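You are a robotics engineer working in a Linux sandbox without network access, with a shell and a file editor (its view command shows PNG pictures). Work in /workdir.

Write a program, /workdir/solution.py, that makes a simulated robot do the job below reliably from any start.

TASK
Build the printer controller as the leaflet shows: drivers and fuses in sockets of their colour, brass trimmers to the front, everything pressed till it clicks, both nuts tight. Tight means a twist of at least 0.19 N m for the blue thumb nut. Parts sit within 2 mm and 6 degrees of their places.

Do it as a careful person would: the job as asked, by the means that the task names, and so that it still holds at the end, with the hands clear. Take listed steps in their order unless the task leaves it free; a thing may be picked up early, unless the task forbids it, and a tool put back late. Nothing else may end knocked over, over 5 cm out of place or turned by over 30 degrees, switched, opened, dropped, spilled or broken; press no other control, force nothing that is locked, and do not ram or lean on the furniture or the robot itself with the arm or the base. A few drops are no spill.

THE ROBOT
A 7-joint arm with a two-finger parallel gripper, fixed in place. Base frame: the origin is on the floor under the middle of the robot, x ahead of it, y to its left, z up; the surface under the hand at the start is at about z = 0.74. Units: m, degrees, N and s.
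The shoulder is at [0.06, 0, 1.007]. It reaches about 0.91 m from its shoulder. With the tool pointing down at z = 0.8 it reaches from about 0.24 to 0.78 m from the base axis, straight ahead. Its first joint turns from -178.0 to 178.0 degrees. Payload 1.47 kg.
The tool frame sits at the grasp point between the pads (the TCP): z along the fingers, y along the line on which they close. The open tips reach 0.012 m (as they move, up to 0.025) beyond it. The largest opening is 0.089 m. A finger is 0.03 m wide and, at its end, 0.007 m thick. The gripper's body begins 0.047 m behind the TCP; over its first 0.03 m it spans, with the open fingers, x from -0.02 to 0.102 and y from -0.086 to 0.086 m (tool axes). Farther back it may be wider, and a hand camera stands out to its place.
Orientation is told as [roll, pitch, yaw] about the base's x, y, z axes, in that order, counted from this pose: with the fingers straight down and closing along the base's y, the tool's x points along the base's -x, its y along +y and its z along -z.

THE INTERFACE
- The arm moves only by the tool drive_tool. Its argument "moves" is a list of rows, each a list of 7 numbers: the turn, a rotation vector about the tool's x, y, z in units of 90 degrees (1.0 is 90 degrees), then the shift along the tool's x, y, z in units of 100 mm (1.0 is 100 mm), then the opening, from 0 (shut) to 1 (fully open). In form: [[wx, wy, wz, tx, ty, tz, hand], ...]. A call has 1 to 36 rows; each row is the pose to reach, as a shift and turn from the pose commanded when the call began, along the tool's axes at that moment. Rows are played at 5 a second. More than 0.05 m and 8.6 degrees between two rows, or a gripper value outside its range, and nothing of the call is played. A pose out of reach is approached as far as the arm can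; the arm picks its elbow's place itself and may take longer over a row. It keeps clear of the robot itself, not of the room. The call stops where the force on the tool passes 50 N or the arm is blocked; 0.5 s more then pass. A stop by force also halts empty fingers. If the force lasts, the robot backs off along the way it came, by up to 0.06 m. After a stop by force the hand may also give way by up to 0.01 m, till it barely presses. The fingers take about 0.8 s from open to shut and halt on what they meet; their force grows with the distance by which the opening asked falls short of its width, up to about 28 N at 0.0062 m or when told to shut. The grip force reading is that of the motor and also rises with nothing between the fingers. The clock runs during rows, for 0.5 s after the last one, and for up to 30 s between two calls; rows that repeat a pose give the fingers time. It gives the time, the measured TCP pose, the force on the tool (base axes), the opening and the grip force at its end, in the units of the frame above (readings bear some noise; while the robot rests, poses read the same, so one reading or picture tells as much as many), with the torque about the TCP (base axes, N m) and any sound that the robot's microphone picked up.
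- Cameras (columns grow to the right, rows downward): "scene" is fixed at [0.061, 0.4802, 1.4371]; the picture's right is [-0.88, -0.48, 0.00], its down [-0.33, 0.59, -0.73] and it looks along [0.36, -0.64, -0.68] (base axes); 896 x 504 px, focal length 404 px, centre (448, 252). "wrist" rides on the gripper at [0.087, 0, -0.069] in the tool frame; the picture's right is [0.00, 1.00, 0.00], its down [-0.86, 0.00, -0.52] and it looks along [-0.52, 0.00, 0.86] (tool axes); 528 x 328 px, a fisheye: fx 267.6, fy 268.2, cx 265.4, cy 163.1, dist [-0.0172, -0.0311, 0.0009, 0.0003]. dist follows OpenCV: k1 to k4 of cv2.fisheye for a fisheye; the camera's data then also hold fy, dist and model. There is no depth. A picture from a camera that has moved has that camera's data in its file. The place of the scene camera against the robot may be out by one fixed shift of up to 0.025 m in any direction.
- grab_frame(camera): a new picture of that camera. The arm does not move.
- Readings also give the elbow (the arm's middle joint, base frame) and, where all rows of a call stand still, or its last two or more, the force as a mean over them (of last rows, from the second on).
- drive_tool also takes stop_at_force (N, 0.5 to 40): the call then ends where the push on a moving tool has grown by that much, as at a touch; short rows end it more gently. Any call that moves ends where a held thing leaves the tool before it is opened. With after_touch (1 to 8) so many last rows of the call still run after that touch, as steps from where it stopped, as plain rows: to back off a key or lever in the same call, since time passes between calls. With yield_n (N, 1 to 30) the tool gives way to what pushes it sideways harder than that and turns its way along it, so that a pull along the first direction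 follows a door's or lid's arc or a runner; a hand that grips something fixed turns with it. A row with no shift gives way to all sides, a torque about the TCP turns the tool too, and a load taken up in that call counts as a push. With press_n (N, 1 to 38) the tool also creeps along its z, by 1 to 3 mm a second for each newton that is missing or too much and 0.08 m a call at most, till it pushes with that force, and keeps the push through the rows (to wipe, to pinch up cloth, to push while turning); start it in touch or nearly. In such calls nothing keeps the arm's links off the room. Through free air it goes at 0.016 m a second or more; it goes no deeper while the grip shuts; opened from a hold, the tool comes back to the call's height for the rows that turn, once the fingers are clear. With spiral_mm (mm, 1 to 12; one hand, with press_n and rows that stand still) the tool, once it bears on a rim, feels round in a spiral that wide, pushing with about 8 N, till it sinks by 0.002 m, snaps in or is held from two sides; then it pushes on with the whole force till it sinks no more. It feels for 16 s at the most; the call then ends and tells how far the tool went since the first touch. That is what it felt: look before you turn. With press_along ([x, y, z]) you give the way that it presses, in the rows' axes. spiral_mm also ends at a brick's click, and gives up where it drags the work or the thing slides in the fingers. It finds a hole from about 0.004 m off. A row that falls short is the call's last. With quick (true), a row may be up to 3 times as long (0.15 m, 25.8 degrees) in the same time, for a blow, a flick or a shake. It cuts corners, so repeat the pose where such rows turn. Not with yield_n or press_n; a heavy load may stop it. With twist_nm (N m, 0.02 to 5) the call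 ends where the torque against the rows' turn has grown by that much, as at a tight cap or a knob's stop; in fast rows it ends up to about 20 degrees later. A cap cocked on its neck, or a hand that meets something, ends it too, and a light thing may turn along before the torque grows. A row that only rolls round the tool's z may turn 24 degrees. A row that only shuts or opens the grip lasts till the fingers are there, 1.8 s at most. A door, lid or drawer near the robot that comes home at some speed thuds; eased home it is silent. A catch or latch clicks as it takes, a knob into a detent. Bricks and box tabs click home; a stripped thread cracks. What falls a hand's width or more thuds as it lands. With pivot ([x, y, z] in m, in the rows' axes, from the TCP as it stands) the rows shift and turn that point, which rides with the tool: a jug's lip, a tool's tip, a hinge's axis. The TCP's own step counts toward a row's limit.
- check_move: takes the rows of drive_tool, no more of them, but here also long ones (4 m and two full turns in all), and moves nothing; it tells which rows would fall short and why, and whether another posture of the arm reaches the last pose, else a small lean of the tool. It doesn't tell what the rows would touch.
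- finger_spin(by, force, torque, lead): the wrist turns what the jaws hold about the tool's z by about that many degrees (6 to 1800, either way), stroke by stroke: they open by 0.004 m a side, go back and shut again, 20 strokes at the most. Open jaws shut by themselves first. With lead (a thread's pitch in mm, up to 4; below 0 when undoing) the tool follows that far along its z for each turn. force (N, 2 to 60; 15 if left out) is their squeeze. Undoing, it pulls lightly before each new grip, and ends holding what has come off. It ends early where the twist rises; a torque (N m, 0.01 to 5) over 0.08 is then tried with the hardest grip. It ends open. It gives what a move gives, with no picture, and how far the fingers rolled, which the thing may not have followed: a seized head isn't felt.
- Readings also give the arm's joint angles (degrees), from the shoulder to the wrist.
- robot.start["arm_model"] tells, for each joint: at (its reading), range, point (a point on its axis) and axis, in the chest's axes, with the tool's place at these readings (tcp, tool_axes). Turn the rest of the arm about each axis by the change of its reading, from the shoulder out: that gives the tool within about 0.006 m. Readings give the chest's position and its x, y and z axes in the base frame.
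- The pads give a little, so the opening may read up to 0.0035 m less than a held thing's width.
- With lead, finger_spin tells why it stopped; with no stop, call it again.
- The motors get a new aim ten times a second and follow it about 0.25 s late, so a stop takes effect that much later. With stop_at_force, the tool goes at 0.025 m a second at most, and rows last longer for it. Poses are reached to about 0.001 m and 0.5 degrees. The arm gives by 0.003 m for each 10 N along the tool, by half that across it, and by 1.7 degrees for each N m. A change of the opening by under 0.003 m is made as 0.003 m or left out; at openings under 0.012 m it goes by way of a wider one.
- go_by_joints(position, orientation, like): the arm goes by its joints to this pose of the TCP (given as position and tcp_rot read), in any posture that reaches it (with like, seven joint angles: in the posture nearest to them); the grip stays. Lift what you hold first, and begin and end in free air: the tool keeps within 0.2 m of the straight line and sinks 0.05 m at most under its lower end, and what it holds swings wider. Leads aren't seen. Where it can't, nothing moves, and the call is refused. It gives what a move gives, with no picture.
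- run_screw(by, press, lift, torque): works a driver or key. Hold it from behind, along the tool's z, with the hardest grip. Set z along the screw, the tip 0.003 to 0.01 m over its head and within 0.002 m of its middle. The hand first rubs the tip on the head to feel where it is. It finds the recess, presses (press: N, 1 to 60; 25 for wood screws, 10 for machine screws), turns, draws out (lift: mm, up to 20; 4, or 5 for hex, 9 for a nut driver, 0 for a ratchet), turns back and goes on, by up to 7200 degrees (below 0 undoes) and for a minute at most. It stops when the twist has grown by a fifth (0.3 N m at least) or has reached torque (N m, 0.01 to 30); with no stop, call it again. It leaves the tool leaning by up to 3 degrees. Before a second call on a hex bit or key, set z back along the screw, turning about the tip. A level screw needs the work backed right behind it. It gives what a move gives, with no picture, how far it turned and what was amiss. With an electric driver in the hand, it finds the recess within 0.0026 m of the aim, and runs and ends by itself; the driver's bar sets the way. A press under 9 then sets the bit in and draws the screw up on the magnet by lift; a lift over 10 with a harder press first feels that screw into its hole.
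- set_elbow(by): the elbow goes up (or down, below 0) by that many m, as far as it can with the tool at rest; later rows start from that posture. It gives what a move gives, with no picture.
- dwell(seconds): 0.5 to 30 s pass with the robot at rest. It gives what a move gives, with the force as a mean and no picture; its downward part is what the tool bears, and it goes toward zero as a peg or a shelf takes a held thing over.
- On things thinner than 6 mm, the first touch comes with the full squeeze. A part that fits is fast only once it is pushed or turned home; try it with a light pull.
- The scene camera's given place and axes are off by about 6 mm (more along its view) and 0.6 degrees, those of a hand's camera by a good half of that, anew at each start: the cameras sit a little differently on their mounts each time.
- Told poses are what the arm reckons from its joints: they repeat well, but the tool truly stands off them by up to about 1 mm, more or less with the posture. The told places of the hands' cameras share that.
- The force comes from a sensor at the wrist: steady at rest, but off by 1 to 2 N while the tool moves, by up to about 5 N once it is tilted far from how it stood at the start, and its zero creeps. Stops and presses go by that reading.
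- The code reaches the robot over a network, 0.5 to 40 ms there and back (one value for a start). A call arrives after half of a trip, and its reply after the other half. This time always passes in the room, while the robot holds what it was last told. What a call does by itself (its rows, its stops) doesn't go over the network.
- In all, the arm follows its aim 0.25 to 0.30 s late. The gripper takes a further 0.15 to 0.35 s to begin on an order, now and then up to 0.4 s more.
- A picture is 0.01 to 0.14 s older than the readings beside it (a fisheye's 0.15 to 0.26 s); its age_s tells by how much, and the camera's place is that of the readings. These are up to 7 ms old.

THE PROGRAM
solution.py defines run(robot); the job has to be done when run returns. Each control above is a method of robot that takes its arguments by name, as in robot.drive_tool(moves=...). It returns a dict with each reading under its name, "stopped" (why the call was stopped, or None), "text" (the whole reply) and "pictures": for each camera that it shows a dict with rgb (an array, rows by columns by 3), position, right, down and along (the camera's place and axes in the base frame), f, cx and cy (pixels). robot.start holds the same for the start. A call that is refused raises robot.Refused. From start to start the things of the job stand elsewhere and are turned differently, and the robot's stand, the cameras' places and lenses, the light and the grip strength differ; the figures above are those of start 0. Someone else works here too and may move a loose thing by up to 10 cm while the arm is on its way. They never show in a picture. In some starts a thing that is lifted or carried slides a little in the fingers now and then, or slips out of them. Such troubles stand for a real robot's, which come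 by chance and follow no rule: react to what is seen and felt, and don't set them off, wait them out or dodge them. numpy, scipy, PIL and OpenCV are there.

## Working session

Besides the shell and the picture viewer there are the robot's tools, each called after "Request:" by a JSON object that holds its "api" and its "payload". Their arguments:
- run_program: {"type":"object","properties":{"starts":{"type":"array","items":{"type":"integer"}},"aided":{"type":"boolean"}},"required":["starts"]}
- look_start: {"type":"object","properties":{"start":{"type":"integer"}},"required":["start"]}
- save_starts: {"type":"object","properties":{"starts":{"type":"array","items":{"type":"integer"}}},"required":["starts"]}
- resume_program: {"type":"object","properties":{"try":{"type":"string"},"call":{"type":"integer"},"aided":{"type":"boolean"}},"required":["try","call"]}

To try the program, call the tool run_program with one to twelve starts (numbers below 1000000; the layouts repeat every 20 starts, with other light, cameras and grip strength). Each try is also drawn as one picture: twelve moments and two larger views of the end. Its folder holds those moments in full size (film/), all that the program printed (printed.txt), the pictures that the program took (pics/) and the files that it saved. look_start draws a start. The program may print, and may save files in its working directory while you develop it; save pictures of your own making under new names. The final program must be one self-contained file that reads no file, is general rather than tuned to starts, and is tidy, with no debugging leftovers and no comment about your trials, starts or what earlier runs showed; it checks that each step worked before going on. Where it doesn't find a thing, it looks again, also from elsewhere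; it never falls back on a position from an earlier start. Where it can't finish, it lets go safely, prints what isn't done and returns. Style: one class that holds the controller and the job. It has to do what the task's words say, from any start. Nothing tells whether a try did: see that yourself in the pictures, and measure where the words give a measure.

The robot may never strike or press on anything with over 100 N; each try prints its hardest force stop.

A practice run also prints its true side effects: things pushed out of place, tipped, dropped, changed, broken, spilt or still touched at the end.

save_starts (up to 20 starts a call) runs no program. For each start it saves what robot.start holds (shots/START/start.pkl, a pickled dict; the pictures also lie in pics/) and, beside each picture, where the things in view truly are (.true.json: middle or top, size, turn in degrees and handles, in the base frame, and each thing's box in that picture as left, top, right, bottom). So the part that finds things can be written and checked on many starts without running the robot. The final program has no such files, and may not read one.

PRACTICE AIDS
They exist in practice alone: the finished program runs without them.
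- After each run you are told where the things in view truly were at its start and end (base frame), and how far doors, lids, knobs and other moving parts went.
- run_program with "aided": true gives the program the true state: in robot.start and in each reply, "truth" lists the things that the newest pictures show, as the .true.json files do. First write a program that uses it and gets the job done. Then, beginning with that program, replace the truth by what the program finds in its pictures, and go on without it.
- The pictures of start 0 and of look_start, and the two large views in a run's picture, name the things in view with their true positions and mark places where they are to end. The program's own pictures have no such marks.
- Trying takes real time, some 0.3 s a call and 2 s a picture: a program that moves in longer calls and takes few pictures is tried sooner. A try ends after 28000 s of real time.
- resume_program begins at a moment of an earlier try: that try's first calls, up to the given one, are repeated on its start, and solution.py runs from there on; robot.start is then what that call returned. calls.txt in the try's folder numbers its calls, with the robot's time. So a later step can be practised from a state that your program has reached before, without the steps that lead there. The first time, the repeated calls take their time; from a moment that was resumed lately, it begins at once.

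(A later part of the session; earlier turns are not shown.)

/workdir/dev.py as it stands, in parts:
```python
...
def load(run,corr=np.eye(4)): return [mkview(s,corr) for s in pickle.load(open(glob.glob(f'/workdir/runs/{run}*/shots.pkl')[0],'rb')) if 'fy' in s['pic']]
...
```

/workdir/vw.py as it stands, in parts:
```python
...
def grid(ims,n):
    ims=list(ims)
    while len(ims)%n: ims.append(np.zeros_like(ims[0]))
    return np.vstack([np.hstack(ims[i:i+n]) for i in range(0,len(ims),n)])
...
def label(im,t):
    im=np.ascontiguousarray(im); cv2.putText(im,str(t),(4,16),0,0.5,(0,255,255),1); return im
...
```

```bash
cd /workdir && cat src/a_geom.py && cat src/b_fit.py
```

```text
import itertools
from types import SimpleNamespace as Record

import cv2
import numpy as np
from scipy.spatial.transform import Rotation

MM = 1e-3
X, Y, Z = np.eye(3)


# ---------------------------------------------------------------- poses (4 x 4, metres)

def pose(at=(0, 0, 0), rot=np.eye(3)):
    T = np.eye(4)
    T[:3, :3], T[:3, 3] = rot, at
    return T


def shift(*by):
    return pose(np.ravel(by))


def turn(axis, degrees):
    return pose(rot=Rotation.from_rotvec(np.multiply(axis, degrees), degrees=True).as_matrix())


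def inv(T):
    return pose(-T[:3, :3].T @ T[:3, 3], T[:3, :3].T)


def apply(T, points):
    return np.asarray(points) @ T[:3, :3].T + T[:3, 3]


def nudge(T, twist):
    """T shifted along the outer axes and turned about its own origin."""
    return pose(T[:3, 3] + twist[:3], Rotation.from_rotvec(twist[3:]).as_matrix() @ T[:3, :3])


def twist_between(A, B):
    """The twist that nudges A into B."""
    return np.r_[B[:3, 3] - A[:3, 3], Rotation.from_matrix(B[:3, :3] @ A[:3, :3].T).as_rotvec()]


def apart(A, B):
    """Distance (m) and angle (degrees) between two poses."""
    twist = twist_between(A, B)
    return np.linalg.norm(twist[:3]), np.degrees(np.linalg.norm(twist[3:]))


def heading(vector):
    return np.degrees(np.arctan2(vector[1], vector[0]))


def wrap(degrees):
    return (degrees + 180) % 360 - 180


def unit(vector):
    return vector / np.linalg.norm(vector, axis=-1, keepdims=True)


# ---------------------------------------------------------------- the fisheye camera

def project(view, points):
    """Pixels of points in the base frame."""
    p = apply(inv(view.camera), points)
    r = np.hypot(p[..., 0], p[..., 1]) + 1e-12
    angle = np.minimum(np.arctan2(r, p[..., 2]), 1.5)
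    bent = angle * np.polyval(view.lens, angle ** 2)
    return view.centre + view.focal * p[..., :2] * (bent / r)[..., None]


def rays(view, pixels):
    """Unit directions in the base frame through pixels."""
    p = (np.asarray(pixels, float) - view.centre) / view.focal
    bent = np.hypot(p[..., 0], p[..., 1]) + 1e-12
    angle = bent
    for _ in range(5):
        angle = np.minimum(bent / np.polyval(view.lens, angle ** 2), 1.5)
    local = np.concatenate([p * (np.sin(angle) / bent)[..., None], np.cos(angle)[..., None]], -1)
    return local @ view.camera[:3, :3].T


def on_level(view, pixels, z):
    """Where the rays through pixels meet the level z."""
    ray, eye = rays(view, pixels), view.camera[:3, 3]
    return eye + ray * ((z - eye[2]) / np.minimum(ray[..., 2], -0.05))[..., None]


def sample(view, image, points, outside=0):
    """What an image of this view shows at a grid of points."""
    uv = project(view, points).astype(np.float32)
    return cv2.remap(image, uv[..., 0], uv[..., 1], cv2.INTER_LINEAR, borderValue=(outside,) * 3)


# ---------------------------------------------------------------- solid models

def prism(paint, outline, low, high, axis=2):
    """A solid over an anticlockwise outline, from low to high along an axis (all in mm)."""
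    outline = np.asarray(outline, float)
    ring = [np.roll(np.c_[outline, np.full(len(outline), h)], axis + 1, axis=1) * MM for h in (low, high)]
    faces = [ring[1], ring[0][::-1]]
    if high - low > 0.1:
        faces += [np.array([ring[0][i - 1], ring[0][i], ring[1][i], ring[1][i - 1]]) for i in range(len(outline))]
    return Record(paint=paint, faces=faces, low=ring[0].min(0), high=ring[1].max(0))


def block(paint, x, y, z):
    """A box; a side is (from, to), or one length about zero."""
    x, y, z = (sorted(side) if np.ndim(side) else (-side / 2, side / 2) for side in (x, y, z))
    return prism(paint, [(x[0], y[0]), (x[1], y[0]), (x[1], y[1]), (x[0], y[1])], *z)


def rod(paint, at, across, span, axis=2):
    angles = np.linspace(0, 2 * np.pi, 16, endpoint=False)
    return prism(paint, np.add(at, across / 2 * np.c_[np.cos(angles), np.sin(angles)]), *span, axis)


def about(middle, length):
    return middle - length / 2, middle + length / 2


def mark(level):
    """The span of a flat mark on a face at this level."""
    return level, level + 0.02


def frame(paint, at, size, wall, z):
    """Four walls round a rectangular opening; size is taken over the walls."""
    (x, y), (w, d) = at, size
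    return ([block(paint, about(x, w), about(y + s * (d - wall) / 2, wall), z) for s in (-1, 1)]
            + [block(paint, about(x + s * (w - wall) / 2, wall), about(y, d - 2 * wall), z) for s in (-1, 1)])


def build(solids):
    """A model to draw: faces of one paint that look the same way share a shade."""
    shades, faces, points = {}, [], []
    for index, solid in enumerate(solids):
        for corners in solid.faces:
            after = np.roll(corners, -1, 0)
            normal = unit(np.cross(corners, after).sum(0))
            main = int(np.argmax(np.abs(normal) + [1e-6, 0, 0]))
            shade = shades.setdefault((solid.paint, "-+"[int(normal[main] > 0)] + "xyz"[main]), len(shades) + 1)
            first = len(points)
            for a, b in zip(corners, after):
                points += list(np.linspace(a, b, 1 + int(np.linalg.norm(b - a) / (8 * MM)), endpoint=False))
            faces.append((index, shade, slice(first, len(points)), normal, normal @ corners[0]))
    solid, shade, span, normal, level = zip(*faces)
    return Record(points=np.array(points), solid=np.array(solid), shade=np.array((0,) + shade), span=span,
                  normal=np.array(normal), level=np.array(level), shades=shades,
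                  low=np.array([s.low for s in solids]), high=np.array([s.high for s in solids]))


def back_to_front(model, eye):
    """The faces turned to the eye (in the model's frame), in the order in which to paint them."""
    low, high = model.low[:, None], model.high[:, None]
    below = high <= model.low + 1e-7
    above = low >= model.high - 1e-7
    cannot_hide = ((below & (eye >= high)) | (above & (eye <= low))).any(-1)
    hides = ~cannot_hide & cannot_hide.T
    waiting = hides.sum(1) - 0.1 * np.linalg.norm((model.low + model.high) / 2 - eye, axis=1)
    rank = np.zeros(len(waiting))
    for step in range(len(waiting)):
        solid = np.argmin(waiting)
        rank[solid], waiting[solid] = step, np.inf
        waiting -= hides[:, solid]
    facing = np.flatnonzero(model.normal @ eye > model.level)
    return facing[np.argsort(rank[model.solid[facing]], kind="stable")]


def draw(view, model, T, window=None, fine=1):
    """Face numbers (0 is none) in a window (left, top, right, bottom) of the view."""
    left, top, right, bottom = window or (0, 0, *view.size)
    uv = project(view, apply(T, model.points))
    uv = np.round((((uv - (left, top) + 0.5) * fine) - 0.5) * 16).astype(np.int32)
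    image = np.zeros(((bottom - top) * fine, (right - left) * fine), np.uint16)
    for face in back_to_front(model, apply(inv(T), view.camera[:3, 3])):
        cv2.fillPoly(image, [uv[model.span[face]]], int(face) + 1, shift=4)
    return image


def window_round(view, points, margin):
    uv = project(view, points)
    low = np.clip(np.floor(uv.min(0) - margin), 0, view.size)
    high = np.clip(np.ceil(uv.max(0) + margin), 0, view.size)
    return tuple(int(v) for v in (*low, *high))


def grow(mask, by):
    disc = cv2.getStructuringElement(cv2.MORPH_ELLIPSE, (2 * by + 1,) * 2)
    return cv2.dilate(mask.astype(np.uint8), disc) > 0


def blur(image, sigma):
    return cv2.GaussianBlur(image, (0, 0), sigma, borderType=cv2.BORDER_REPLICATE).reshape(image.shape)


# ---------------------------------------------------------------- fitting a model to a picture

def coverage(view, model, faces, fine):
    """The share of each pixel that each shade covers, as blurred as the camera shows it."""
    h, w = faces.shape[0] // fine, faces.shape[1] // fine
    shade = model.shade[faces]
    present = np.flatnonzero(np.bincount(shade.ravel()))
    column = np.zeros(present[-1] + 1, int)
    column[present] = np.arange(len(present))
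    cell = (np.arange(h * fine) // fine)[:, None] * w + np.arange(w * fine) // fine
    count = np.bincount((cell * len(present) + column[shade]).ravel(), minlength=w * h * len(present))
    return present, blur(count.reshape(h, w, -1).astype(np.float32) / fine ** 2, view.softness)


def pixel_flow(view, model, T, faces, window, used):
    """How each used pixel of the drawn model moves with a twist of its pose."""
    left, top, right, bottom = window
    ray = rays(view, np.dstack(np.meshgrid(np.arange(left, right), np.arange(top, bottom))))
    eye = view.camera[:3, 3]
    normals = np.r_[[Z], model.normal @ T[:3, :3].T]
    gaps = np.r_[0, model.level + normals[1:] @ (T[:3, 3] - eye)]
    depth = np.where(faces > 0, gaps[faces] / np.minimum((ray * normals[faces]).sum(-1), -1e-3), 9)
    depth = np.clip(depth, 0.02, 9).astype(np.float32)
    close, wide = (cv2.erode(depth, np.ones((size, size), np.uint8)) for size in (3, 25))
    point = eye + ray[used] * np.minimum(np.where(close < 9, close, wide), 1)[used, None]
    pixel = project(view, point)
    flow = np.stack([project(view, point + 1e-5 * axis) - pixel for axis in (X, Y, Z)], -1) / 1e-5
    return np.concatenate([flow, np.cross((point - T[:3, 3])[:, None], flow)], -1)


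def compare(view, model, T, scale=1.0, tile=36):
    """Draws the model at T and compares its edges with the picture's. Light and glare are unknown, so
    each shade gets the colour that suits the picture best, tile by tile.

    Gives the normal equations of a step of the pose, the shades' colours, and how much of the edges
    round the model is explained; None if too little of the model is in sight."""
    reach = int(2 + 2 * scale)
    window = left, top, right, bottom = window_round(view, apply(T, model.points), 2 * reach + 2)
    w, h = right - left, bottom - top
    if min(w, h) < 12:
        return None
    fine = 4 if w * h < 20000 else 3
    faces = draw(view, model, T, window, fine)
    coarse = faces[fine // 2::fine, fine // 2::fine]
    free = ~view.hidden[top:bottom, left:right]
    used = grow(coarse > 0, reach) & free
    if (used & (coarse > 0)).sum() < 30:
        return None
    present, cover = coverage(view, model, faces, fine)
    picture = view.rgb[top:bottom, left:right]
    weight = free.astype(np.float32)[..., None]
    near, far = (blur(weight, s * scale) + 1e-6 for s in (0.6, 2.2))

    def edges(image):
        image = blur(image * weight, 0.6 * scale)
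        return image / near - blur(image, 2.12 * scale) / far

    basis, seen, cover = edges(cover), edges(picture)[used], cover[used]
    row, col = np.nonzero(used)
    slope = np.stack([basis[row, np.minimum(col + 1, w - 1)] - basis[row, np.maximum(col - 1, 0)],
                      basis[np.minimum(row + 1, h - 1), col] - basis[np.maximum(row - 1, 0), col]], -1) / 2
    basis, area = basis[used], cover.sum(0)
    plain = (cover.T @ picture[used]) / (area[:, None] + 1e-3)
    flow = pixel_flow(view, model, T, coarse, window, used)

    size = tile * max(1, scale / 2)
    across, down = (max(1, int(length / size)) for length in (w, h))
    tiles = row * down // h * across + col * across // w
    information, pull, left_over, tint = np.zeros((6, 6)), np.zeros(6), 0.0, np.zeros_like(plain)
    for number in np.unique(tiles):
        here = tiles == number
        shades = np.abs(basis[here]).max(0) > 2e-3
        A, b = basis[here][:, shades], seen[here]
        trust = np.ones((len(b), 1))
        for _ in range(2):
            solver = np.linalg.inv((A * trust).T @ A + 0.01 * np.eye(shades.sum()))
            colours = solver @ ((A * trust).T @ b + 0.01 * plain[shades])
            miss = b - A @ colours
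            error = (miss ** 2).sum(1)
            trust = 1 / (1 + error / (6 * error.mean() + 1e-5))[:, None]
        jacobian = -(colours.T @ slope[here][:, shades]) @ flow[here]
        flat = jacobian.reshape(len(b), -1)
        jacobian = (flat - A @ (solver @ ((A * trust).T @ flat))).reshape(-1, 6)
        noise = 10 * scale ** 2 * (error.mean() + 0.1 * (b ** 2).sum(1).mean() + 2e-5)
        weighted = jacobian * np.repeat(trust, 3, 0) / noise
        information += weighted.T @ jacobian
        pull += weighted.T @ miss.ravel()
        left_over += error.sum()
        tint[shades] += cover[here][:, shades].sum(0)[:, None] * colours
    names = [next((name for name, n in model.shades.items() if n == shade), None) for shade in present]
    energy = float((seen ** 2).sum())
    return Record(pose=T, information=information, pull=pull, gain=energy - left_over, score=1 - left_over / energy,
                  colours=dict(zip(names, tint / (area[:, None] + 1e-3))), areas=dict(zip(names, area)),
                  sight=(used & (coarse > 0)).sum() / (coarse > 0).sum())


def fit(view, model, T, spread, scales=(2, 1, 1), axes=np.eye(3)):
    """The pose near T that suits the picture best. spread tells how far (m, along and degrees, about
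    the given axes) it may be expected to lie off."""
    both = np.kron(np.eye(2), axes)
    prior = both @ np.diag(np.r_[spread[:3], np.radians(spread[3:])] ** -2.0) @ both.T
    start, result = T, None
    for scale in scales:
        for _ in range(4):
            result = compare(view, model, T, scale)
            if result is None:
                return None
            step = np.linalg.solve(result.information + prior, result.pull - prior @ twist_between(start, T))
            after = nudge(T, step)
            moved = np.abs(project(view, apply(after, model.points)) - project(view, apply(T, model.points))).max()
            T = result.pose = nudge(T, step * min(1, 3 * scale / (moved + 1e-9)))
            if moved < 0.12 * scale:
                break
    return result
```

```bash
cd /workdir && cat base.py && cat dev.py && cat dims.py && cat vw.py
```

```text
import numpy as np, pickle, time
from scipy.spatial.transform import Rotation as Rot
R0=np.diag([-1.,1,-1])
def rpy(r,p,y): return Rot.from_euler('xyz',[r,p,y],degrees=True).as_matrix()@R0
def Ry(a): return Rot.from_euler('y',a,degrees=True).as_matrix()
class B:
    def __init__(s,robot):
        s.r=robot; s.take(robot.start); s.hand=1.0; s.shots=[]; s.cp=s.p.copy(); s.cR=s.R.copy(); s.v=False
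    def take(s,o):
        s.o=o; s.p=np.array(o['position']); s.R=rpy(*o['tcp_rot']); return o
    def sync(s): s.cp=s.p.copy(); s.cR=s.R.copy()
    def rows(s,p,R,hand,step=0.04,ang=8):
        d=s.cR.T@(np.array(p)-s.cp); w=Rot.from_matrix(s.cR.T@R).as_rotvec(degrees=True)
        n=max(1,int(np.ceil(max(np.linalg.norm(d)/step,np.linalg.norm(w)/ang))))
        return [[*(w*k/n/90),*(d*k/n*10),hand] for k in range(1,n+1)]
    def go(s,p=None,R=None,hand=None,step=0.04,hold=0,v=False,**kw):
        R=s.cR if R is None else R
        p=s.cp if p is None else p
        if hand is not None: s.hand=hand
        rows=s.rows(p,R,s.hand,step); rows+=[rows[-1]]*hold
        o=s.take(s.r.drive_tool(moves=[[float(x) for x in r] for r in rows],**kw))
        s.cp=np.array(p,float); s.cR=R
        if o['stopped'] or kw.get('press_n') or np.linalg.norm(s.p-s.cp)>0.006: 
            s.sync(); v=v or (bool(o['stopped']) and 'stop_at_force' not in kw) or (not o['stopped'] and not kw.get('press_n'))
        if s.v or v: s.show(p)
        return o
    def fine(s,p,R=None,n=4,tol=0.00015,v=False):
        R=s.cR if R is None else R; s.go(p,R,hold=2); log=[]
        for i in range(n):
            e=np.array(p)-s.p; log.append(np.round(e*1000,1).tolist())
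            if np.abs(e).max()<tol: break
            s.go(s.cp+e,R@s.R.T@s.cR,hold=2)
        if v: print('fine',log,np.round((np.array(p)-s.p)*1000,1))
    def show(s,tag=''):
        o=s.o; extra=[l[:90] if not l.startswith('stopped in') else 'STOP' for l in o['text'].split('\n') if l.split(':')[0] not in ('mean force','clock','position','tcp_rot','ft_force','torque','finger_gap','grasp_force','joint angles','elbow','chest position','chest axes',"joints allow a turn about the tool's z of")]
        print(tag if isinstance(tag,str) else '',np.round(s.p*1000,1).tolist(),o['tcp_rot'],'F',o['ft_force'],'gap',o['finger_gap'],o['grasp_force'],*extra)
    def snap(s,name,cam='wrist',**kw):
        s.take(s.r.dwell(seconds=0.8))
        o=s.r.grab_frame(camera=cam)
        s.shots.append(dict(name=name,pic=dict(o['pictures'][cam]),p=s.p,R=s.R,gap=s.o['finger_gap'],q=s.o['joint angles'],**kw))
        return o
    def save(s):
        pickle.dump(s.shots,open('shots.pkl','wb'))

def tip(g): return np.interp(g,[0,.013,.022,.04,.058,.067,.0888],[.025,.0253,.0253,.0242,.0217,.0195,.0126])
import os; os.environ["OPENBLAS_NUM_THREADS"]="1"
import pickle,sys,time,json,glob
for _f in ('a_geom','b_fit'): exec(open(f'/workdir/src/{_f}.py').read())
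np.set_printoptions(precision=2,suppress=True,linewidth=170)
from vw import grid,label
def mkview(s,corr=np.eye(4)):
    p=s['pic']; rot=Rotation.from_matrix(np.c_[p['right'],p['down'],p['along']]).as_matrix()
    told=pose(p['position'],rot)
    v=Record(told=told,camera=told@corr,focal=np.array([p['f'],p['fy']]),centre=np.array([p['cx'],p['cy']]),lens=np.r_[p['dist'][::-1],1],size=(528,328),rgb=p['rgb'].astype(np.float32)/255,softness=0.7,tool=pose(s['p'],s['R']),gap=s['gap'],name=s['name'],target=s.get('target'))
    v.hidden=np.zeros((328,528),bool)
    return v
def overlay(v,items,window=None,k=4,raw=False):
    if window is None: window=window_round(v,apply(items[0][1],items[0][0].points),8)
    l,t,r,b=window
    im=cv2.resize(v.rgb[t:b,l:r,::-1],None,fx=k,fy=k,interpolation=cv2.INTER_CUBIC)
    im=np.clip(im*235/max(np.percentile(im,99.5),0.25),0,255).astype(np.uint8)
    if not raw:
      for m,T in items:
        f=m.shade[draw(v,m,T,window,k)]
        e=(f!=np.roll(f,1,0))|(f!=np.roll(f,1,1)); im[e]=(0.4*im[e]+0.6*np.array([0,255,255])).astype(np.uint8)
    return np.ascontiguousarray(im[::-1,::-1])
def pad(im,w,h):
    s=min(1,w/im.shape[1],h/im.shape[0]); im=cv2.resize(im,None,fx=s,fy=s,interpolation=cv2.INTER_AREA) if s<1 else im
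    o=np.zeros((h,w,3),np.uint8); o[:im.shape[0],:im.shape[1]]=im[:h,:w]; return o
def load(run,corr=np.eye(4)): return [mkview(s,corr) for s in pickle.load(open(glob.glob(f'/workdir/runs/{run}*/shots.pkl')[0],'rb')) if 'fy' in s['pic']]
def mask_fingers(v):
    m=np.zeros((328,528),np.uint8)
    g=v.gap/2; tip=0.012+0.013*np.sqrt(max(0,1-(v.gap/0.0888)**2))
    for s in (-1,1):
        for lo,hi in (([-.017,g-.002,-.05],[.017,g+.012,tip+.002]),([-.02,g,-.07],[.02,g+.04,tip-.035])):
            P=np.array(list(itertools.product(*zip(lo,hi))))*[1,s,1]
            cv2.fillConvexPoly(m,cv2.convexHull(project(v,apply(v.tool,P)).astype(np.int32)),1)
    v.hidden=grow(m,3)|(np.hypot(*(np.dstack(np.meshgrid(np.arange(528),np.arange(328)))-v.centre).transpose(2,0,1))>262)
    return v
from dev import *
from scipy.optimize import least_squares
def resid(v,model,T,window,used,scale=1.0,wts=None):
    left,top,right,bottom=window; w,h=right-left,bottom-top; fine=6 if w*h<15000 else 4
    present,cover=coverage(v,model,draw(v,model,T,window,fine),fine)
    E=lambda im:(blur(im,0.6*scale)-blur(im,2.2*scale))[used]
    A=E(cover); b=E(v.rgb[top:bottom,left:right]); row,col=np.nonzero(used)
    ac,dn=max(1,w//36),max(1,h//36); tiles=row*dn//h*ac+col*ac//w; out=np.zeros_like(b)
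    for n in np.unique(tiles):
        k=tiles==n; a=A[k]; a=a[:,np.abs(a).max(0)>1e-3]
        out[k]=(b[k]-a@np.linalg.solve(a.T@a+0.005*np.eye(a.shape[1]),a.T@b[k]))/np.sqrt((b[k]**2).mean()+1e-4)
    return out
def fit_dims(views,Ts,maker,D,free,spread,iters=5,step=0.25,sig=1.0,scale=1.0):
    D=dict(D); D0=dict(D); Ts=list(Ts)
    for it in range(iters):
        m=build(maker(Record(**D)))
        ms=[[build(maker(Record(**{**D,k:D[k]+s*step}))) for s in (-1,1)] for k in free]
        H=np.eye(len(free))/sig**2; g=np.array([(D0[k]-D[k])/sig**2 for k in free]); sc=[]
        for i,v in enumerate(views):
            r=fit(v,m,Ts[i],spread,(2,1) if it==0 else (1,)); Ts[i]=T=r.pose; sc.append(r.score)
            win=window_round(v,apply(T,m.points),10)
            used=grow(draw(v,m,T,win)>0,4)&~grow(v.hidden,4)[win[1]:win[3],win[0]:win[2]]
            r0=resid(v,m,T,win,used,scale); e=(r0**2).sum(1); wt=np.repeat(1/(1+e/(8*np.mean(e))),3)
            J=[(resid(v,a,T,win,used,scale)-resid(v,b,T,win,used,scale)).ravel()/(2*step) for a,b in ms]
            ax=[j for j in range(6) if spread[j]>(1e-4 if j<3 else 0.05)]
            for j in ax:
                d=np.zeros(6); d[j]=0.00025 if j<3 else 0.00025/np.linalg.norm(m.points,axis=1).max()
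                J.append((resid(v,m,nudge(T,-d),win,used,scale)-resid(v,m,nudge(T,d),win,used,scale)).ravel())
            J=np.array(J).T; s2=30*np.mean(wt[::3]*e)
            Hf=(J*wt[:,None]).T@J/s2; gf=(J*wt[:,None]).T@r0.ravel()/s2; n=len(free)
            S=Hf[:n,n:]@np.linalg.inv(Hf[n:,n:]+1e-3*np.eye(len(ax)))
            H+=Hf[:n,:n]-S@Hf[n:,:n]; g+=gf[:n]-S@gf[n:]
        d=np.clip(1.3*np.linalg.solve(H,g),-0.7,0.7)
        for k,x in zip(free,d): D[k]=round(float(D[k]+x),2)
    sd=np.sqrt(np.diag(np.linalg.inv(H)))
    print(' '.join(f'{k}={D[k]}({s:.2f})' for k,s in zip(free,sd)),'score',np.round(sc,2))
    return D,Ts,build(maker(Record(**D)))
def board(d):
    s=[block('pcb',200,58,(0,d.t))]
    s+=[rod('hole',(x*d.hx,d.hy),d.hd,mark(d.t)) for x in (-1,1)]
    for i,c in enumerate(('red','green','purple','white','blue')):
        x=(i-2)*d.px
        s+=[block(c+' floor',about(x,2*d.row-d.sw),about(d.by,d.sl),(d.t,d.sf))]
        for k in (-1,1):
            s+=[block(c,about(x+k*d.row,d.sw),about(d.by,d.sl),(d.t,d.sh)),block(c+' slot',about(x+k*d.row,d.slw),about(d.by,d.sll),mark(d.sh))]
    for x in (-1.5,-.5,.5,1.5):
        s+=[block('chip',about(x*d.px,d.cw),about(d.cy,d.cw),(d.t,d.ch)),rod('can',(x*d.px,d.ky),d.kd,(d.t,d.kh))]
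    s+=[block('black floor',d.sl,about(d.fy,2*d.row-d.sw),(d.t,d.sf))]
    for k in (-1,1):
        s+=[block('black',d.sl,about(d.fy+k*d.row,d.sw),(d.t,d.sh)),block('black slot',d.sll,about(d.fy+k*d.row,d.slw),mark(d.sh))]
        c='red fuse' if k<0 else 'yellow fuse'
        s+=[block(c,about(k*d.fx,d.fl),about(d.fy,d.fw),(d.t,d.fh)),block(c+' slot',about(k*d.fx,d.fsl),about(d.fy,d.fsw),mark(d.fh))]
        s+=frame('header',(k*d.tx,d.fy),(d.tl,d.tw),d.twall,(d.t,d.th))
    return s
DB=dict(t=2,hx=92.5,hy=19,hd=4.6,px=34,row=6.35,sw=5,by=15,sl=23,sf=9,sh=11,slw=2.8,sll=21,cw=5.5,cy=18,ch=3,ky=6,kd=5,kh=8,fy=-16,fx=37,fl=21,fw=7,fh=9,fsl=17,fsw=3,tx=74,tl=22.5,tw=12,twall=1.6,th=9)
def calib(groups,zs=None,scale=False,v=True):
    objs=[rs[0].pose for vs,rs in groups]; n=len(objs)
    rel=[[(inv(v.camera)@r.pose,v.told,r.information) for v,r in zip(vs,rs)] for vs,rs in groups]
    def sc(A,s): return pose(A[:3,3]*(1+s),A[:3,:3])
    def f(x):
        C=nudge(np.eye(4),x[:6]); out=[x[:3]/0.004,x[3:6]/np.radians(.4),x[-n:]/(0.05 if scale else 1e-5)]
        for k,rl in enumerate(rel):
            O=nudge(objs[k],x[6+6*k:12+6*k])
            if zs: out.append([(O[2,3]-zs[k])/0.0004])
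            for A,told,I in rl:
                cov=np.linalg.inv(I)+np.diag([.0002]*3+[.001]*3)**2
                out.append(np.linalg.cholesky(np.linalg.inv(cov)).T@twist_between(O,told@C@sc(A,x[-n+k])))
        return np.concatenate(out)
    x=least_squares(f,np.zeros(6+7*n),x_scale=1e-3,loss='soft_l1').x
    C=nudge(np.eye(4),x[:6]); objs=[nudge(o,x[6+6*k:12+6*k]) for k,o in enumerate(objs)]
    print('corr mm',x[:3]*1000,'deg',np.degrees(x[3:6]),'scale %',x[-n:]*100)
    for k,(O,rl) in enumerate(zip(objs,rel)):
        print('obj',O[:3,3]*1000,Rotation.from_matrix(O[:3,:3]).as_euler('xyz',degrees=True))
        for A,told,I in rl:
            t=twist_between(O,told@C@sc(A,x[-n+k]))
            if v: print('    ',t[:3]*1000,np.degrees(t[3:]))
    return C,objs,1+x[-n:]
def base(d):
    s=[block('floor',2*d.wi,d.W,(0,d.ft))]
    for k in (-1,1):
        s+=[block('wall',(k*d.wi,k*d.wo),d.W,(0,d.H)),block('tab',(k*d.wo,k*d.te),d.tw,(0,d.tt)),rod('screw',(k*d.sx,0),d.sd,(d.tt,d.sh)),
            rod('stud',(k*d.ux,0),d.ud,(d.H,d.uh)),rod('pin',(k*d.px,d.py),d.pd,(d.bh,d.ph))]
    s+=[rod('boss',(x*d.px,y*d.py),d.bd,(d.ft,d.bh)) for x in (-1,0,1) for y in (-1,1)]
    return s
DBASE=dict(wi=102,wo=114,W=58,ft=3,H=46,te=135,tw=24,tt=3,sx=125,sd=9,sh=5,ux=108,ud=6,uh=58,px=92,py=19,pd=3.5,bh=8,ph=13,bd=9)
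def cover(d):
    s=[block('plate',d.L,d.W,(0,d.t)),rod('vent',(0,0),d.vd,mark(d.t))]+frame('rim',(0,0),(d.ro,d.ro),d.rw,(d.t,d.rh))
    for k in (-1,1):
        s+=[rod('hole',(k*d.hx,0),d.hd,mark(d.t))]+[block('slit',about(k*(d.s0+i*d.sp),d.sw),d.sl,mark(d.t)) for i in range(6)]
    return s
DCOV=dict(L=230,W=58,t=4,vd=34,ro=47,rw=3,rh=8,hx=108,hd=7,s0=38,sp=8,sw=2.4,sl=36)
def pins(d):
    s=[]
    for k in (-1,1):
        s+=[block('header',about(k*6.35,2.5),d.l,(d.pz,d.hz))]
        for i in range(8):
            y=(i-3.5)*2.54
            s+=[block('pin',about(k*6.35,d.pw),about(y,d.pw),(0,d.pz)),block('solder',about(k*6.35,d.so),about(y,d.so),mark(d.bz))]
    return s
def driver(d):
    return pins(d)+[block('pcb',d.w,d.l,(d.hz,d.bz)),block('chip',d.cw,about(d.cy,d.cw),(d.bz,d.cz)),rod('brass',(0,d.ty),d.td,(d.bz,d.tz))]
DDRV=dict(w=15.2,l=20.3,pz=6,hz=8.5,bz=10.1,pw=0.8,so=1.0,cw=8.5,cy=2.5,cz=11.1,ty=-7,td=4.6,tz=12)
def radio(d):
    return pins(d)+[block('pcb',d.w,d.l,(d.hz,d.bz)),block('shield',d.cw,about(d.cy,d.cl),(d.bz,d.cz))]
DRAD=dict(w=15.2,l=20.3,pz=6,hz=8.5,bz=10.1,pw=0.8,so=1.0,cw=10.5,cl=14,cy=0,cz=13)
def sink(d):
    p=(d.w-d.t)/4
    return [block('foot',d.w,d.l,(0,d.b))]+[block('fin',about(i*p,d.t),d.l,(d.b,d.h)) for i in range(-2,3)]
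DSNK=dict(w=13,l=13,t=1.2,b=2,h=12)
def tb(d):
    return [block('green',d.w,d.t,(d.ph,d.h)),block('green',d.pw,d.pt,(0,d.ph))]+[rod('screw',(d.sz,(i-1.5)*d.sp),d.sd,(-d.t/2-.02,-d.t/2),1) for i in range(4)]+[block('mouth',about((i-1.5)*d.sp,d.mw),d.mt,mark(d.h)) for i in range(4)]
DTB=dict(w=21,t=11,ph=9,h=21,pw=18.5,pt=8,sz=15,sp=5,sd=3,mw=3,mt=4)
def fan(d):
    c=d.c; a=d.w/2
    o=[(a-c,-a),(a,-a+c),(a,a-c),(a-c,a),(c-a,a),(-a,a-c),(-a,c-a),(c-a,-a)]
    return [prism('black',o,0,d.h),rod('label',(0,0),d.ld,(d.h+.03,d.h+.05)),rod('well',(0,0),d.wd,mark(d.h))]+[rod('hole',(x*d.hp,y*d.hp),d.hd,mark(d.h)) for x in (-1,1) for y in (-1,1)]
DFAN=dict(w=40,c=2,h=10,ld=16,wd=37,hp=16,hd=4.3)
def nut(d):
    return [rod('blue',(0,0),d.d,(0,d.h)),rod('brass',(0,0),d.bd,mark(d.h)),rod('hole',(0,0),d.hd,mark(d.h+.03))]
DNUT=dict(d=23,h=12,bd=9,hd=6)
def fuse(d):
    return [block('body',d.w,d.t,(d.b,d.h))]+[block('blade',about(k*4.6,5.2),0.8,(0,d.b)) for k in (-1,1)]
DFUS=dict(w=19,t=5,b=6.5,h=19)
import cv2,numpy as np,pickle,sys
def undist(pic,f=420,W=760,H=560,flip=True):
    K=np.array([[pic['f'],0,pic['cx']],[0,pic['fy'],pic['cy']],[0,0,1]])
    s=-1 if flip else 1
    P=np.array([[s*f,0,W/2],[0,s*f,H/2],[0,0,1.]])
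    m1,m2=cv2.fisheye.initUndistortRectifyMap(K,np.array(pic['dist']),np.eye(3),P,(W,H),cv2.CV_32FC1)
    return cv2.remap(np.ascontiguousarray(pic['rgb'][...,::-1]),m1,m2,cv2.INTER_CUBIC)
def grid(ims,n):
    ims=list(ims)
    while len(ims)%n: ims.append(np.zeros_like(ims[0]))
    return np.vstack([np.hstack(ims[i:i+n]) for i in range(0,len(ims),n)])
def proj(pic,P):
    P=np.atleast_2d(P)-pic['position']
    x,y,z=P@pic['right'],P@pic['down'],P@pic['along']
    r=np.hypot(x,y)+1e-12; th=np.arctan2(r,z); k=pic['dist']; t2=th*th
    d=th*(1+t2*(k[0]+t2*(k[1]+t2*(k[2]+t2*k[3]))))
    return np.stack([pic['cx']+pic['f']*d*x/r,pic['cy']+pic['fy']*d*y/r],-1)
def zoom(pic,target,half=0.025,N=360,gain=True):
    t=np.array(target,float); a=t-pic['position']; a/=np.linalg.norm(a)
    r=-pic['right']; r=r-a*(r@a); r/=np.linalg.norm(r); d=np.cross(a,r)
    g=np.linspace(-half,half,N); U,V=np.meshgrid(g,g)
    uv=proj(pic,(t+U[...,None]*r+V[...,None]*d).reshape(-1,3)).reshape(N,N,2).astype(np.float32)
    im=cv2.remap(np.ascontiguousarray(pic['rgb'][...,::-1]),uv[...,0],uv[...,1],cv2.INTER_CUBIC)
    if gain: im=np.clip(im*(225/max(np.percentile(im,99.5),60)),0,255).astype(np.uint8)
    return im
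def ortho(pic,c,z,hx,hy,res=0.0002,yaw=0):
    # image up = +x (turned by yaw), right = -y
    a=np.radians(yaw); ex=np.array([np.cos(a),np.sin(a),0]); ey=np.array([-np.sin(a),np.cos(a),0])
    U,V=np.meshgrid(np.arange(-hy,hy,res),np.arange(-hx,hx,res))
    P=np.array([c[0],c[1],z])-U[...,None]*ey-V[...,None]*ex
    uv=proj(pic,P.reshape(-1,3)).reshape(*U.shape,2).astype(np.float32)
    return cv2.remap(np.ascontiguousarray(pic['rgb'][...,::-1]),uv[...,0],uv[...,1],cv2.INTER_CUBIC)
def label(im,t):
    im=np.ascontiguousarray(im); cv2.putText(im,str(t),(4,16),0,0.5,(0,255,255),1); return im
def gridlines(im,hx,hy,res,step=0.01):
    im=im.copy()
    for v in np.arange(-round(hy/step),round(hy/step)+1)*step:
        u=int(round((v+hy)/res)); cv2.line(im,(u,0),(u,8),(0,255,255),1); cv2.putText(im,str(round(v*1000)),(u-8,20),0,0.35,(0,255,255),1)
    for v in np.arange(-round(hx/step),round(hx/step)+1)*step:
        u=int(round((hx-v)/res)); cv2.line(im,(0,u),(8,u),(0,255,255),1); cv2.putText(im,str(round(v*1000)),(10,u+3),0,0.35,(0,255,255),1)
    return im
```

```bash
cd /workdir && cat runs/008_start0/printed.txt | cut -c1-200 | head -120; ls runs; ls start0/pics shots/0 shots/0/pics
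```

```text
fine [[0.1, -0.2, -0.1], [0.1, -0.2, -0.1], [0.0, -0.2, -0.1], [-0.2, -0.3, 0.8]] [-0.6  0.5 -0.2]
grip [336.5, -143.4, 772.4] [0.2, -0.1, -100.1] F [0.2, 0.1, -0.3] gap 0.0205 27.7
rim z 792.9000000000001 seat 786.9000000000001
fine [[0.2, -0.2, 0.3], [0.2, -0.2, 0.2], [0.1, -0.1, 0.1]] [ 0.1 -0.1  0.1]
fine [[0.1, -0.2, -0.3], [0.1, -0.3, 0.8], [0.2, -0.5, -0.2], [-0.3, 0.3, 0.0]] [0.  0.  0.1]
touch 0 0 [437.7, -59.3, 788.9] [-0.2, 0.0, -90.0] F [0.3, 0.3, 0.4] gap 0.0205 28.0 STOP
   5N [437.9, -59.3, 788.8] [-0.1, 0.1, -90.0] F [0.1, 1.4, 5.6] gap 0.0205 28.2
fine [[0.4, 0.2, 1.1], [0.5, -0.2, 0.2], [-0.3, -0.6, 0.3], [-0.1, 1.1, 0.2]] [-0.4 -0.2  0.3]
touch 0 1 [437.5, -58.3, 792.3] [0.0, 0.0, -89.9] F [0.1, -0.6, -0.4] gap 0.0205 27.8 STOP
   5N [437.3, -58.3, 788.7] [0.1, -0.2, -89.9] F [-0.9, -2.5, 6.2] gap 0.0205 27.7
fine [[-0.8, -0.6, 1.4], [0.8, -0.1, 0.3], [0.1, -0.4, 0.4], [-0.4, 0.1, 0.4]] [ 0.3  0.7 -0.5]
touch 0 1.6 [437.2, -58.5, 790.5] [0.1, -0.1, -89.9] F [0.6, -0.9, -0.7] gap 0.0205 28.5 STOP
   5N [437.3, -58.4, 788.7] [0.1, -0.1, -89.9] F [-0.8, -2.1, 5.9] gap 0.0205 27.3
fine [[0.2, -0.8, 1.5], [0.3, 0.0, 0.3], [0.4, -0.1, -0.4], [-0.3, -0.4, 0.5]] [ 0.3  0.7 -0.7]
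touch 0 -1 [437.6, -60.7, 793.6] [-0.1, 0.3, -89.9] F [0.2, 0.0, -0.4] gap 0.0205 27.9 STOP
   5N [438.1, -60.7, 793.6] [-0.1, 0.2, -89.9] F [-1.1, 0.3, 3.2] gap 0.0205 28.0
fine [[0.9, -0.6, 1.3], [0.5, 0.4, 0.4], [-0.5, -0.3, 0.2], [-0.7, 0.6, -0.7]] [ 0.8 -0.3  0.9]
touch 0 -1.6 [436.6, -60.5, 793.5] [-0.1, 0.3, -90.4] F [0.6, 0.0, 0.1] gap 0.0205 28.4 STOP
   5N [437.3, -60.9, 793.4] [-0.1, 0.1, -90.5] F [-0.7, -1.0, 5.3] gap 0.0205 28.0
touch 1 0 [437.9, -58.7, 791.3] [-0.1, 0.3, -89.9] F [0.3, -0.2, -0.7] gap 0.0205 27.7 STOP
   5N [438.0, -58.6, 788.8] [-0.1, -0.1, -90.0] F [-1.5, -0.1, 3.7] gap 0.0205 28.2
touch 1.8 0 [438.4, -59.1, 792.8] [0.0, -0.1, -90.0] F [0.3, 0.0, -0.3] gap 0.0205 28.5 STOP
   5N [438.1, -59.0, 788.9] [-0.2, 0.0, -89.9] F [-2.9, 1.6, 4.1] gap 0.0205 28.5
touch -1 0 [437.0, -59.0, 791.4] [0.0, -0.2, -90.0] F [1.1, 0.0, -0.3] gap 0.0205 27.8 STOP
   5N [437.1, -58.9, 788.8] [0.1, -0.1, -89.9] F [1.0, 1.3, 5.6] gap 0.0205 27.6
touch -1.8 0 [435.8, -59.4, 793.7] [0.0, -0.1, -89.9] F [0.4, -0.1, -0.2] gap 0.0205 27.9 STOP
   5N [437.1, -59.2, 791.0] [0.4, -0.1, -90.0] F [4.7, 1.3, 1.6] gap 0.0205 28.5
fine [[1.2, 0.7, 1.3], [0.0, -0.4, 0.4], [-0.1, -0.3, 0.3], [0.8, 0.3, -0.5]] [-0.2 -0.4  0.4]
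touch 0 0 [437.9, -59.1, 788.8] [0.0, 0.1, -90.0] F [0.4, -0.1, 0.2] gap 0.0205 28.0 STOP
   5N [437.9, -58.9, 788.7] [0.1, -0.4, -90.0] F [-0.8, -0.1, 3.6] gap 0.0205 28.1
8N [438.0, -59.1, 788.7] [-0.3, 0.0, -90.0] F [-3.2, -0.3, 9.4] gap 0.0205 27.9
12N [437.9, -59.1, 788.7] [-0.2, 0.1, -89.9] F [-2.8, 0.6, 12.1] gap 0.0205 27.8
16N [438.0, -59.2, 788.5] [-0.2, 0.0, -89.9] F [-4.3, 0.4, 15.4] gap 0.0205 27.8
20N [437.5, -59.0, 787.6] [-0.2, 0.0, -89.8] F [-6.8, 0.6, 19.9] gap 0.0205 28.3 heard: snap
after [437.5, -59.0, 787.6] [-0.2, 0.0, -89.8] F [-6.8, 0.4, 19.8] gap 0.0205 28.0
 [436.6, -58.9, 811.3] [0.2, 0.1, -90.3] F [0.2, -0.1, -0.8] gap 0.0257 0.0
grip [364.5, 45.7, 767.8] [0.1, 0.0, -71.3] F [0.4, -0.4, -0.3] gap 0.0132 28.2
seat 794.3
touch [439.5, -59.4, 795.6] [-0.2, -0.1, -89.9] F [0.5, -0.3, 0.0] gap 0.0132 27.8 STOP
4N [439.6, -59.1, 795.5] [-0.2, -0.1, -89.9] F [-0.5, -0.2, 2.9] gap 0.0132 28.4
8N [440.4, -59.1, 795.5] [-0.2, -0.1, -89.8] F [-2.0, 0.8, 8.5] gap 0.0132 27.5
12N [439.9, -58.7, 794.2] [-0.4, -0.2, -89.8] F [-5.1, -0.3, 13.0] gap 0.0132 27.5 heard: snap
0.39 0.0125 20 every row is in reach
0.39 0.0125 27 every row is in reach
0.39 0.0125 35 every row is in reach
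0.39 -0.0625 20 every row is in reach
0.39 -0.0625 27 every row is in reach
0.39 -0.0625 35 every row is in reach
0.405 0.0125 20 every row is in reach
0.405 0.0125 27 every row is in reach
0.405 0.0125 35 every row is in reach
0.405 -0.0625 20 every row is in reach
0.405 -0.0625 27 every row is in reach
0.405 -0.0625 35 every row is in reach
0.45 0.0125 20 every row is in reach
0.45 0.0125 27 every row is in reach
0.45 0.0125 35 every row is in reach
0.45 -0.0625 20 every row is in reach
0.45 -0.0625 27 every row is in reach
0.45 -0.0625 35 every row is in reach
002_start11
003_start0
004_start0
005_start0
006_start0
007_start0
008_start0
shots/0:
pics
start.pkl

shots/0/pics:
000_scene.json
000_scene.png
000_scene.true.json
000_wrist.json
000_wrist.png
000_wrist.true.json

start0/pics:
000_scene.json
000_scene.png
000_wrist.json
000_wrist.png
```

View /workdir/start0/pics/000_scene.png

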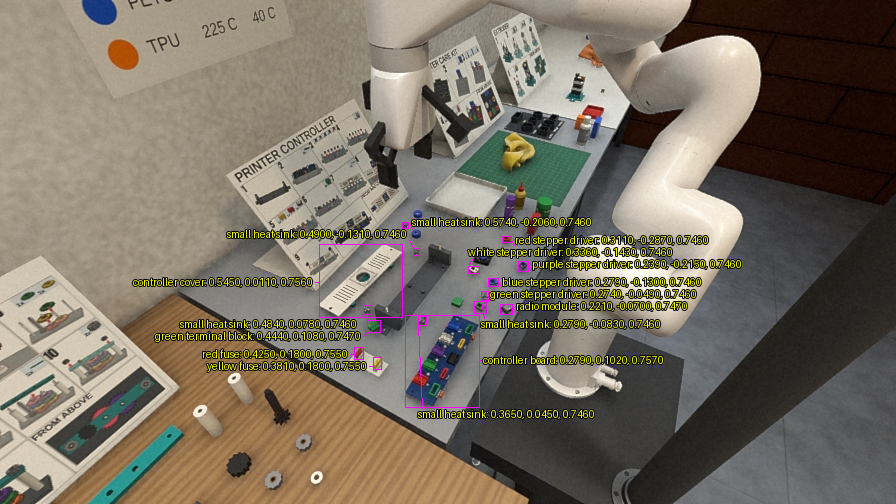

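View /workdir/start0/pics/000_wrist.png

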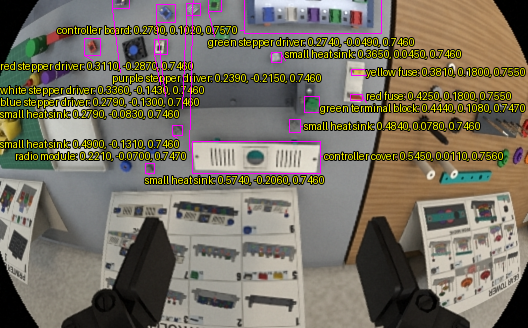

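```bash
cd /workdir && cat shots/4/pics/000_scene.true.json | head -c 1500; echo; python3 - <<'E'
import json,pickle,numpy as np
for s in range(20):
    st=pickle.load(open(f'shots/{s}/start.pkl','rb'))
    print(s,st['position'],st['tcp_rot'],st['joint angles'],st['chest position'], np.round(st['pictures']['scene']['position'],2))
print(st.keys()); print(st['arm_model'])
E
```

```text
{"time_s": 0.0, "things": [{"name": "controller cover", "centre": [0.422, 0.556, 0.756], "size": [0.23, 0.058, 0.008], "yaw": -50.0, "tilt": 0, "foot_top_z": [0.752, 0.76], "box": [286, 404, 411, 442]}, {"name": "controller board", "centre": [0.152, 0.459, 0.757], "size": [0.2, 0.058, 0.011], "yaw": -42.0, "tilt": 0, "foot_top_z": [0.752, 0.763], "box": [358, 262, 453, 303]}, {"name": "red stepper driver", "centre": [0.438, 0.203, 0.746], "size": [0.015, 0.02, 0.012], "yaw": -17.0, "tilt": 0, "foot_top_z": [0.74, 0.752], "box": [219, 306, 232, 318]}, {"name": "green stepper driver", "centre": [0.384, 0.291, 0.746], "size": [0.015, 0.02, 0.012], "yaw": 88.0, "tilt": 0, "foot_top_z": [0.74, 0.752], "box": [266, 312, 280, 324]}, {"name": "purple stepper driver", "centre": [0.403, 0.144, 0.746], "size": [0.015, 0.02, 0.012], "yaw": -31.0, "tilt": 0, "foot_top_z": [0.74, 0.752], "box": [216, 277, 225, 288]}, {"name": "white stepper driver", "centre": [0.422, 0.272, 0.746], "size": [0.015, 0.02, 0.012], "yaw": -78.0, "tilt": 0, "foot_top_z": [0.74, 0.752], "box": [246, 321, 259, 333]}, {"name": "blue stepper driver", "centre": [0.241, 0.298, 0.746], "size": [0.015, 0.02, 0.012], "yaw": -48.0, "tilt": 0, "foot_top_z": [0.74, 0.752], "box": [320, 264, 328, 274]}, {"name": "small heat sink", "centre": [0.256, 0.377, 0.746], "size": [0.013, 0.013, 0.012], "yaw": 3.0, "tilt": 0, "foot_top_z": [0.74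, 0.752], "box": [340, 292, 350, 301]}, {"name": "small heat sink", "centre": [0.283, 0.59
0 [0.3901, 0.0297, 1.1058] [0.0, 0.0, 0.0] [75.0, -46.4, -42.8, 118.2, -29.8, 98.3, -142.2] [0.0001, 0.0, 1.0072] [0.06 0.48 1.44]
1 [0.3864, 0.0709, 1.0794] [0.0, 0.0, 0.0] [83.4, -48.9, -44.9, 122.5, -32.3, 95.5, -133.3] [0.0, -0.0001, 1.0071] [0.41 0.49 1.43]
2 [0.3258, 0.1587, 1.084] [0.0, 0.0, 0.0] [54.5, -34.7, -16.7, 127.3, -9.4, 86.3, -138.8] [-0.0, -0.0, 1.0068] [ 0.07 -0.49  1.28]
3 [0.3844, 0.0208, 1.0717] [0.0, 0.0, 0.0] [77.6, -53.5, -45.1, 124.6, -35.0, 97.5, -138.3] [-0.0, -0.0001, 1.0069] [0.24 0.64 1.43]
4 [0.1129, 0.4156, 1.0298] [0.0, 0.0, 0.0] [82.3, -11.5, 0.4, 118.8, 0.1, 72.7, -97.3] [0.0, -0.0, 1.0071] [0.21 0.64 1.43]
5 [0.4107, -0.2132, 1.0305] [0.0, 0.0, 0.1] [-40.4, -13.3, 8.2, 120.3, 2.0, 72.9, 146.9] [-0.0001, 0.0, 1.0072] [0.06 0.48 1.44]
6 [0.1074, 0.4725, 1.1028] [0.0, 0.0, 0.0] [83.8, -0.3, 0.5, 95.0, 0.0, 85.3, -95.7] [0.0001, -0.0001, 1.007] [0.38 0.64 1.28]
7 [0.4547, 0.2805, 1.0344] [0.1, 0.0, -0.2] [32.0, 1.0, 3.4, 104.7, 0.0, 74.3, -144.4] [-0.0001, 0.0, 1.0069] [0.22 0.64 1.43]
8 [0.1842, 0.3872, 1.0968] [0.0, 0.0, -0.1] [71.4, -13.7, 0.7, 110.0, 0.2, 83.7, -107.8] [0.0, 0.0001, 1.007] [0.4  0.5  1.43]
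9 [0.4099, 0.3417, 1.0511] [0.0, 0.0, 0.0] [42.7, 1.9, 1.7, 100.9, -0.1, 77.2, -135.6] [-0.0002, 0.0, 1.0071] [ 0.24 -0.63  1.28]
10 [-0.0316, 0.4428, 1.0894] [0.0, 0.1, 0.4] [100.6, -5.1, 0.9, 102.5, 0.2, 82.6, -78.8] [0.0001, -0.0001, 1.0072] [0.21 0.64 1.27]
11 [0.4449, 0.1249, 1.0068] [0.0, 0.1, 0.0] [80.2, -25.1, -53.5, 123.9, -20.9, 72.9, -144.1] [0.0, -0.0, 1.007] [ 0.04 -0.48  1.43]
12 [0.3773, 0.1043, 1.0773] [0.1, 0.0, 0.0] [68.8, -37.3, -35.8, 124.3, -20.7, 87.6, -140.1] [-0.0, -0.0, 1.0071] [0.07 0.49 1.43]
13 [0.2036, -0.3381, 1.0289] [0.0, 0.0, 0.0] [-67.6, -21.6, 0.5, 128.2, 0.2, 73.4, 112.8] [0.0001, -0.0002, 1.0069] [0.42 0.63 1.28]
14 [0.3825, 0.1246, 1.0293] [0.1, -0.1, 0.0] [72.3, -36.0, -39.7, 130.5, -22.4, 79.4, -137.2] [0.0, -0.0, 1.0069] [ 0.07 -0.5   1.28]
15 [0.1767, 0.3092, 1.0389] [-0.1, 0.0, -0.1] [68.0, -29.1, 1.0, 132.3, 0.5, 76.8, -111.1] [-0.0001, -0.0, 1.007] [0.39 0.64 1.43]
16 [0.5106, 0.0571, 1.0011] [0.0, 0.0, 0.0] [97.8, -31.7, -76.0, 114.1, -31.7, 76.6, -147.8] [0.0002, 0.0001, 1.007] [0.39 0.63 1.28]
17 [0.1945, 0.3113, 1.0263] [0.0, 0.0, 0.0] [64.6, -27.3, 1.6, 133.0, 0.8, 74.3, -114.1] [-0.0, 0.0001, 1.0069] [ 0.39 -0.62  1.45]
18 [0.3888, -0.3509, 1.0743] [0.0, 0.0, 0.1] [-45.4, 0.4, -1.6, 98.9, 0.1, 80.7, 133.0] [-0.0, -0.0, 1.007] [0.39 0.48 1.44]
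19 [0.4551, 0.2022, 1.0616] [-0.1, 0.0, -0.1] [35.7, -7.0, -8.0, 109.0, -1.1, 78.0, -151.9] [0.0001, 0.0, 1.0071] [0.05 0.64 1.43]
dict_keys(['stopped', 'text', 'clock', 'position', 'tcp_rot', 'ft_force', 'torque', 'finger_gap', 'grasp_force', 'joint angles', 'elbow', 'chest position', 'chest axes', 'pictures', 'arm_model'])
{'at': [35.67, -7.01, -7.96, 108.98, -1.07, 77.99, -151.9], 'range': [[-175.0, 175.0], [-116.0, 118.0], [-175.0, 175.0], [-3.0, 181.0], [-175.0, 175.0], [-95.0, 178.0], [-175.0, 175.0]], 'point': [[0.06, 0.0, 0.0], [0.06, 0.0, 0.0], [0.0309, -0.0209, 0.2908], [0.0771, 0.0033, 0.2972], [0.3878, 0.1668, 0.3016], [0.3878, 0.1668, 0.3016], [0.455, 0.2024, 0.2045]], 'axis': [[0.0, 0.0, 1.0], [-0.5831, 0.8124, 0.0], [-0.0992, -0.0712, 0.9925], [-0.4658, 0.8847, 0.0169], [0.8638, 0.4588, -0.2084], [-0.4693, 0.883, -0.0013], [0.0003, -0.0013, -1.0]], 'slides': [False, False, False, False, False, False, False], 'tcp': [0.455, 0.2022, 0.0547], 'tool_axes': [[-1.0, 0.0019, -0.0003], [0.0019, 1.0, -0.0013], [0.0003, -0.0013, -1.0]]}
```

```bash
cd /workdir && python3 - <<'E'
import cv2,pickle,numpy as np
from vw import *
ims=[]
for s in range(20):
    st=pickle.load(open(f'shots/{s}/start.pkl','rb'))
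    ims.append(label(st['pictures']['wrist']['rgb'][::-1,::-1,::-1].copy(),s))
cv2.imwrite('v/a.png',grid(ims[:12],3)); cv2.imwrite('v/b.png',grid(ims[12:],3))
E
```

```text
(no output)
```

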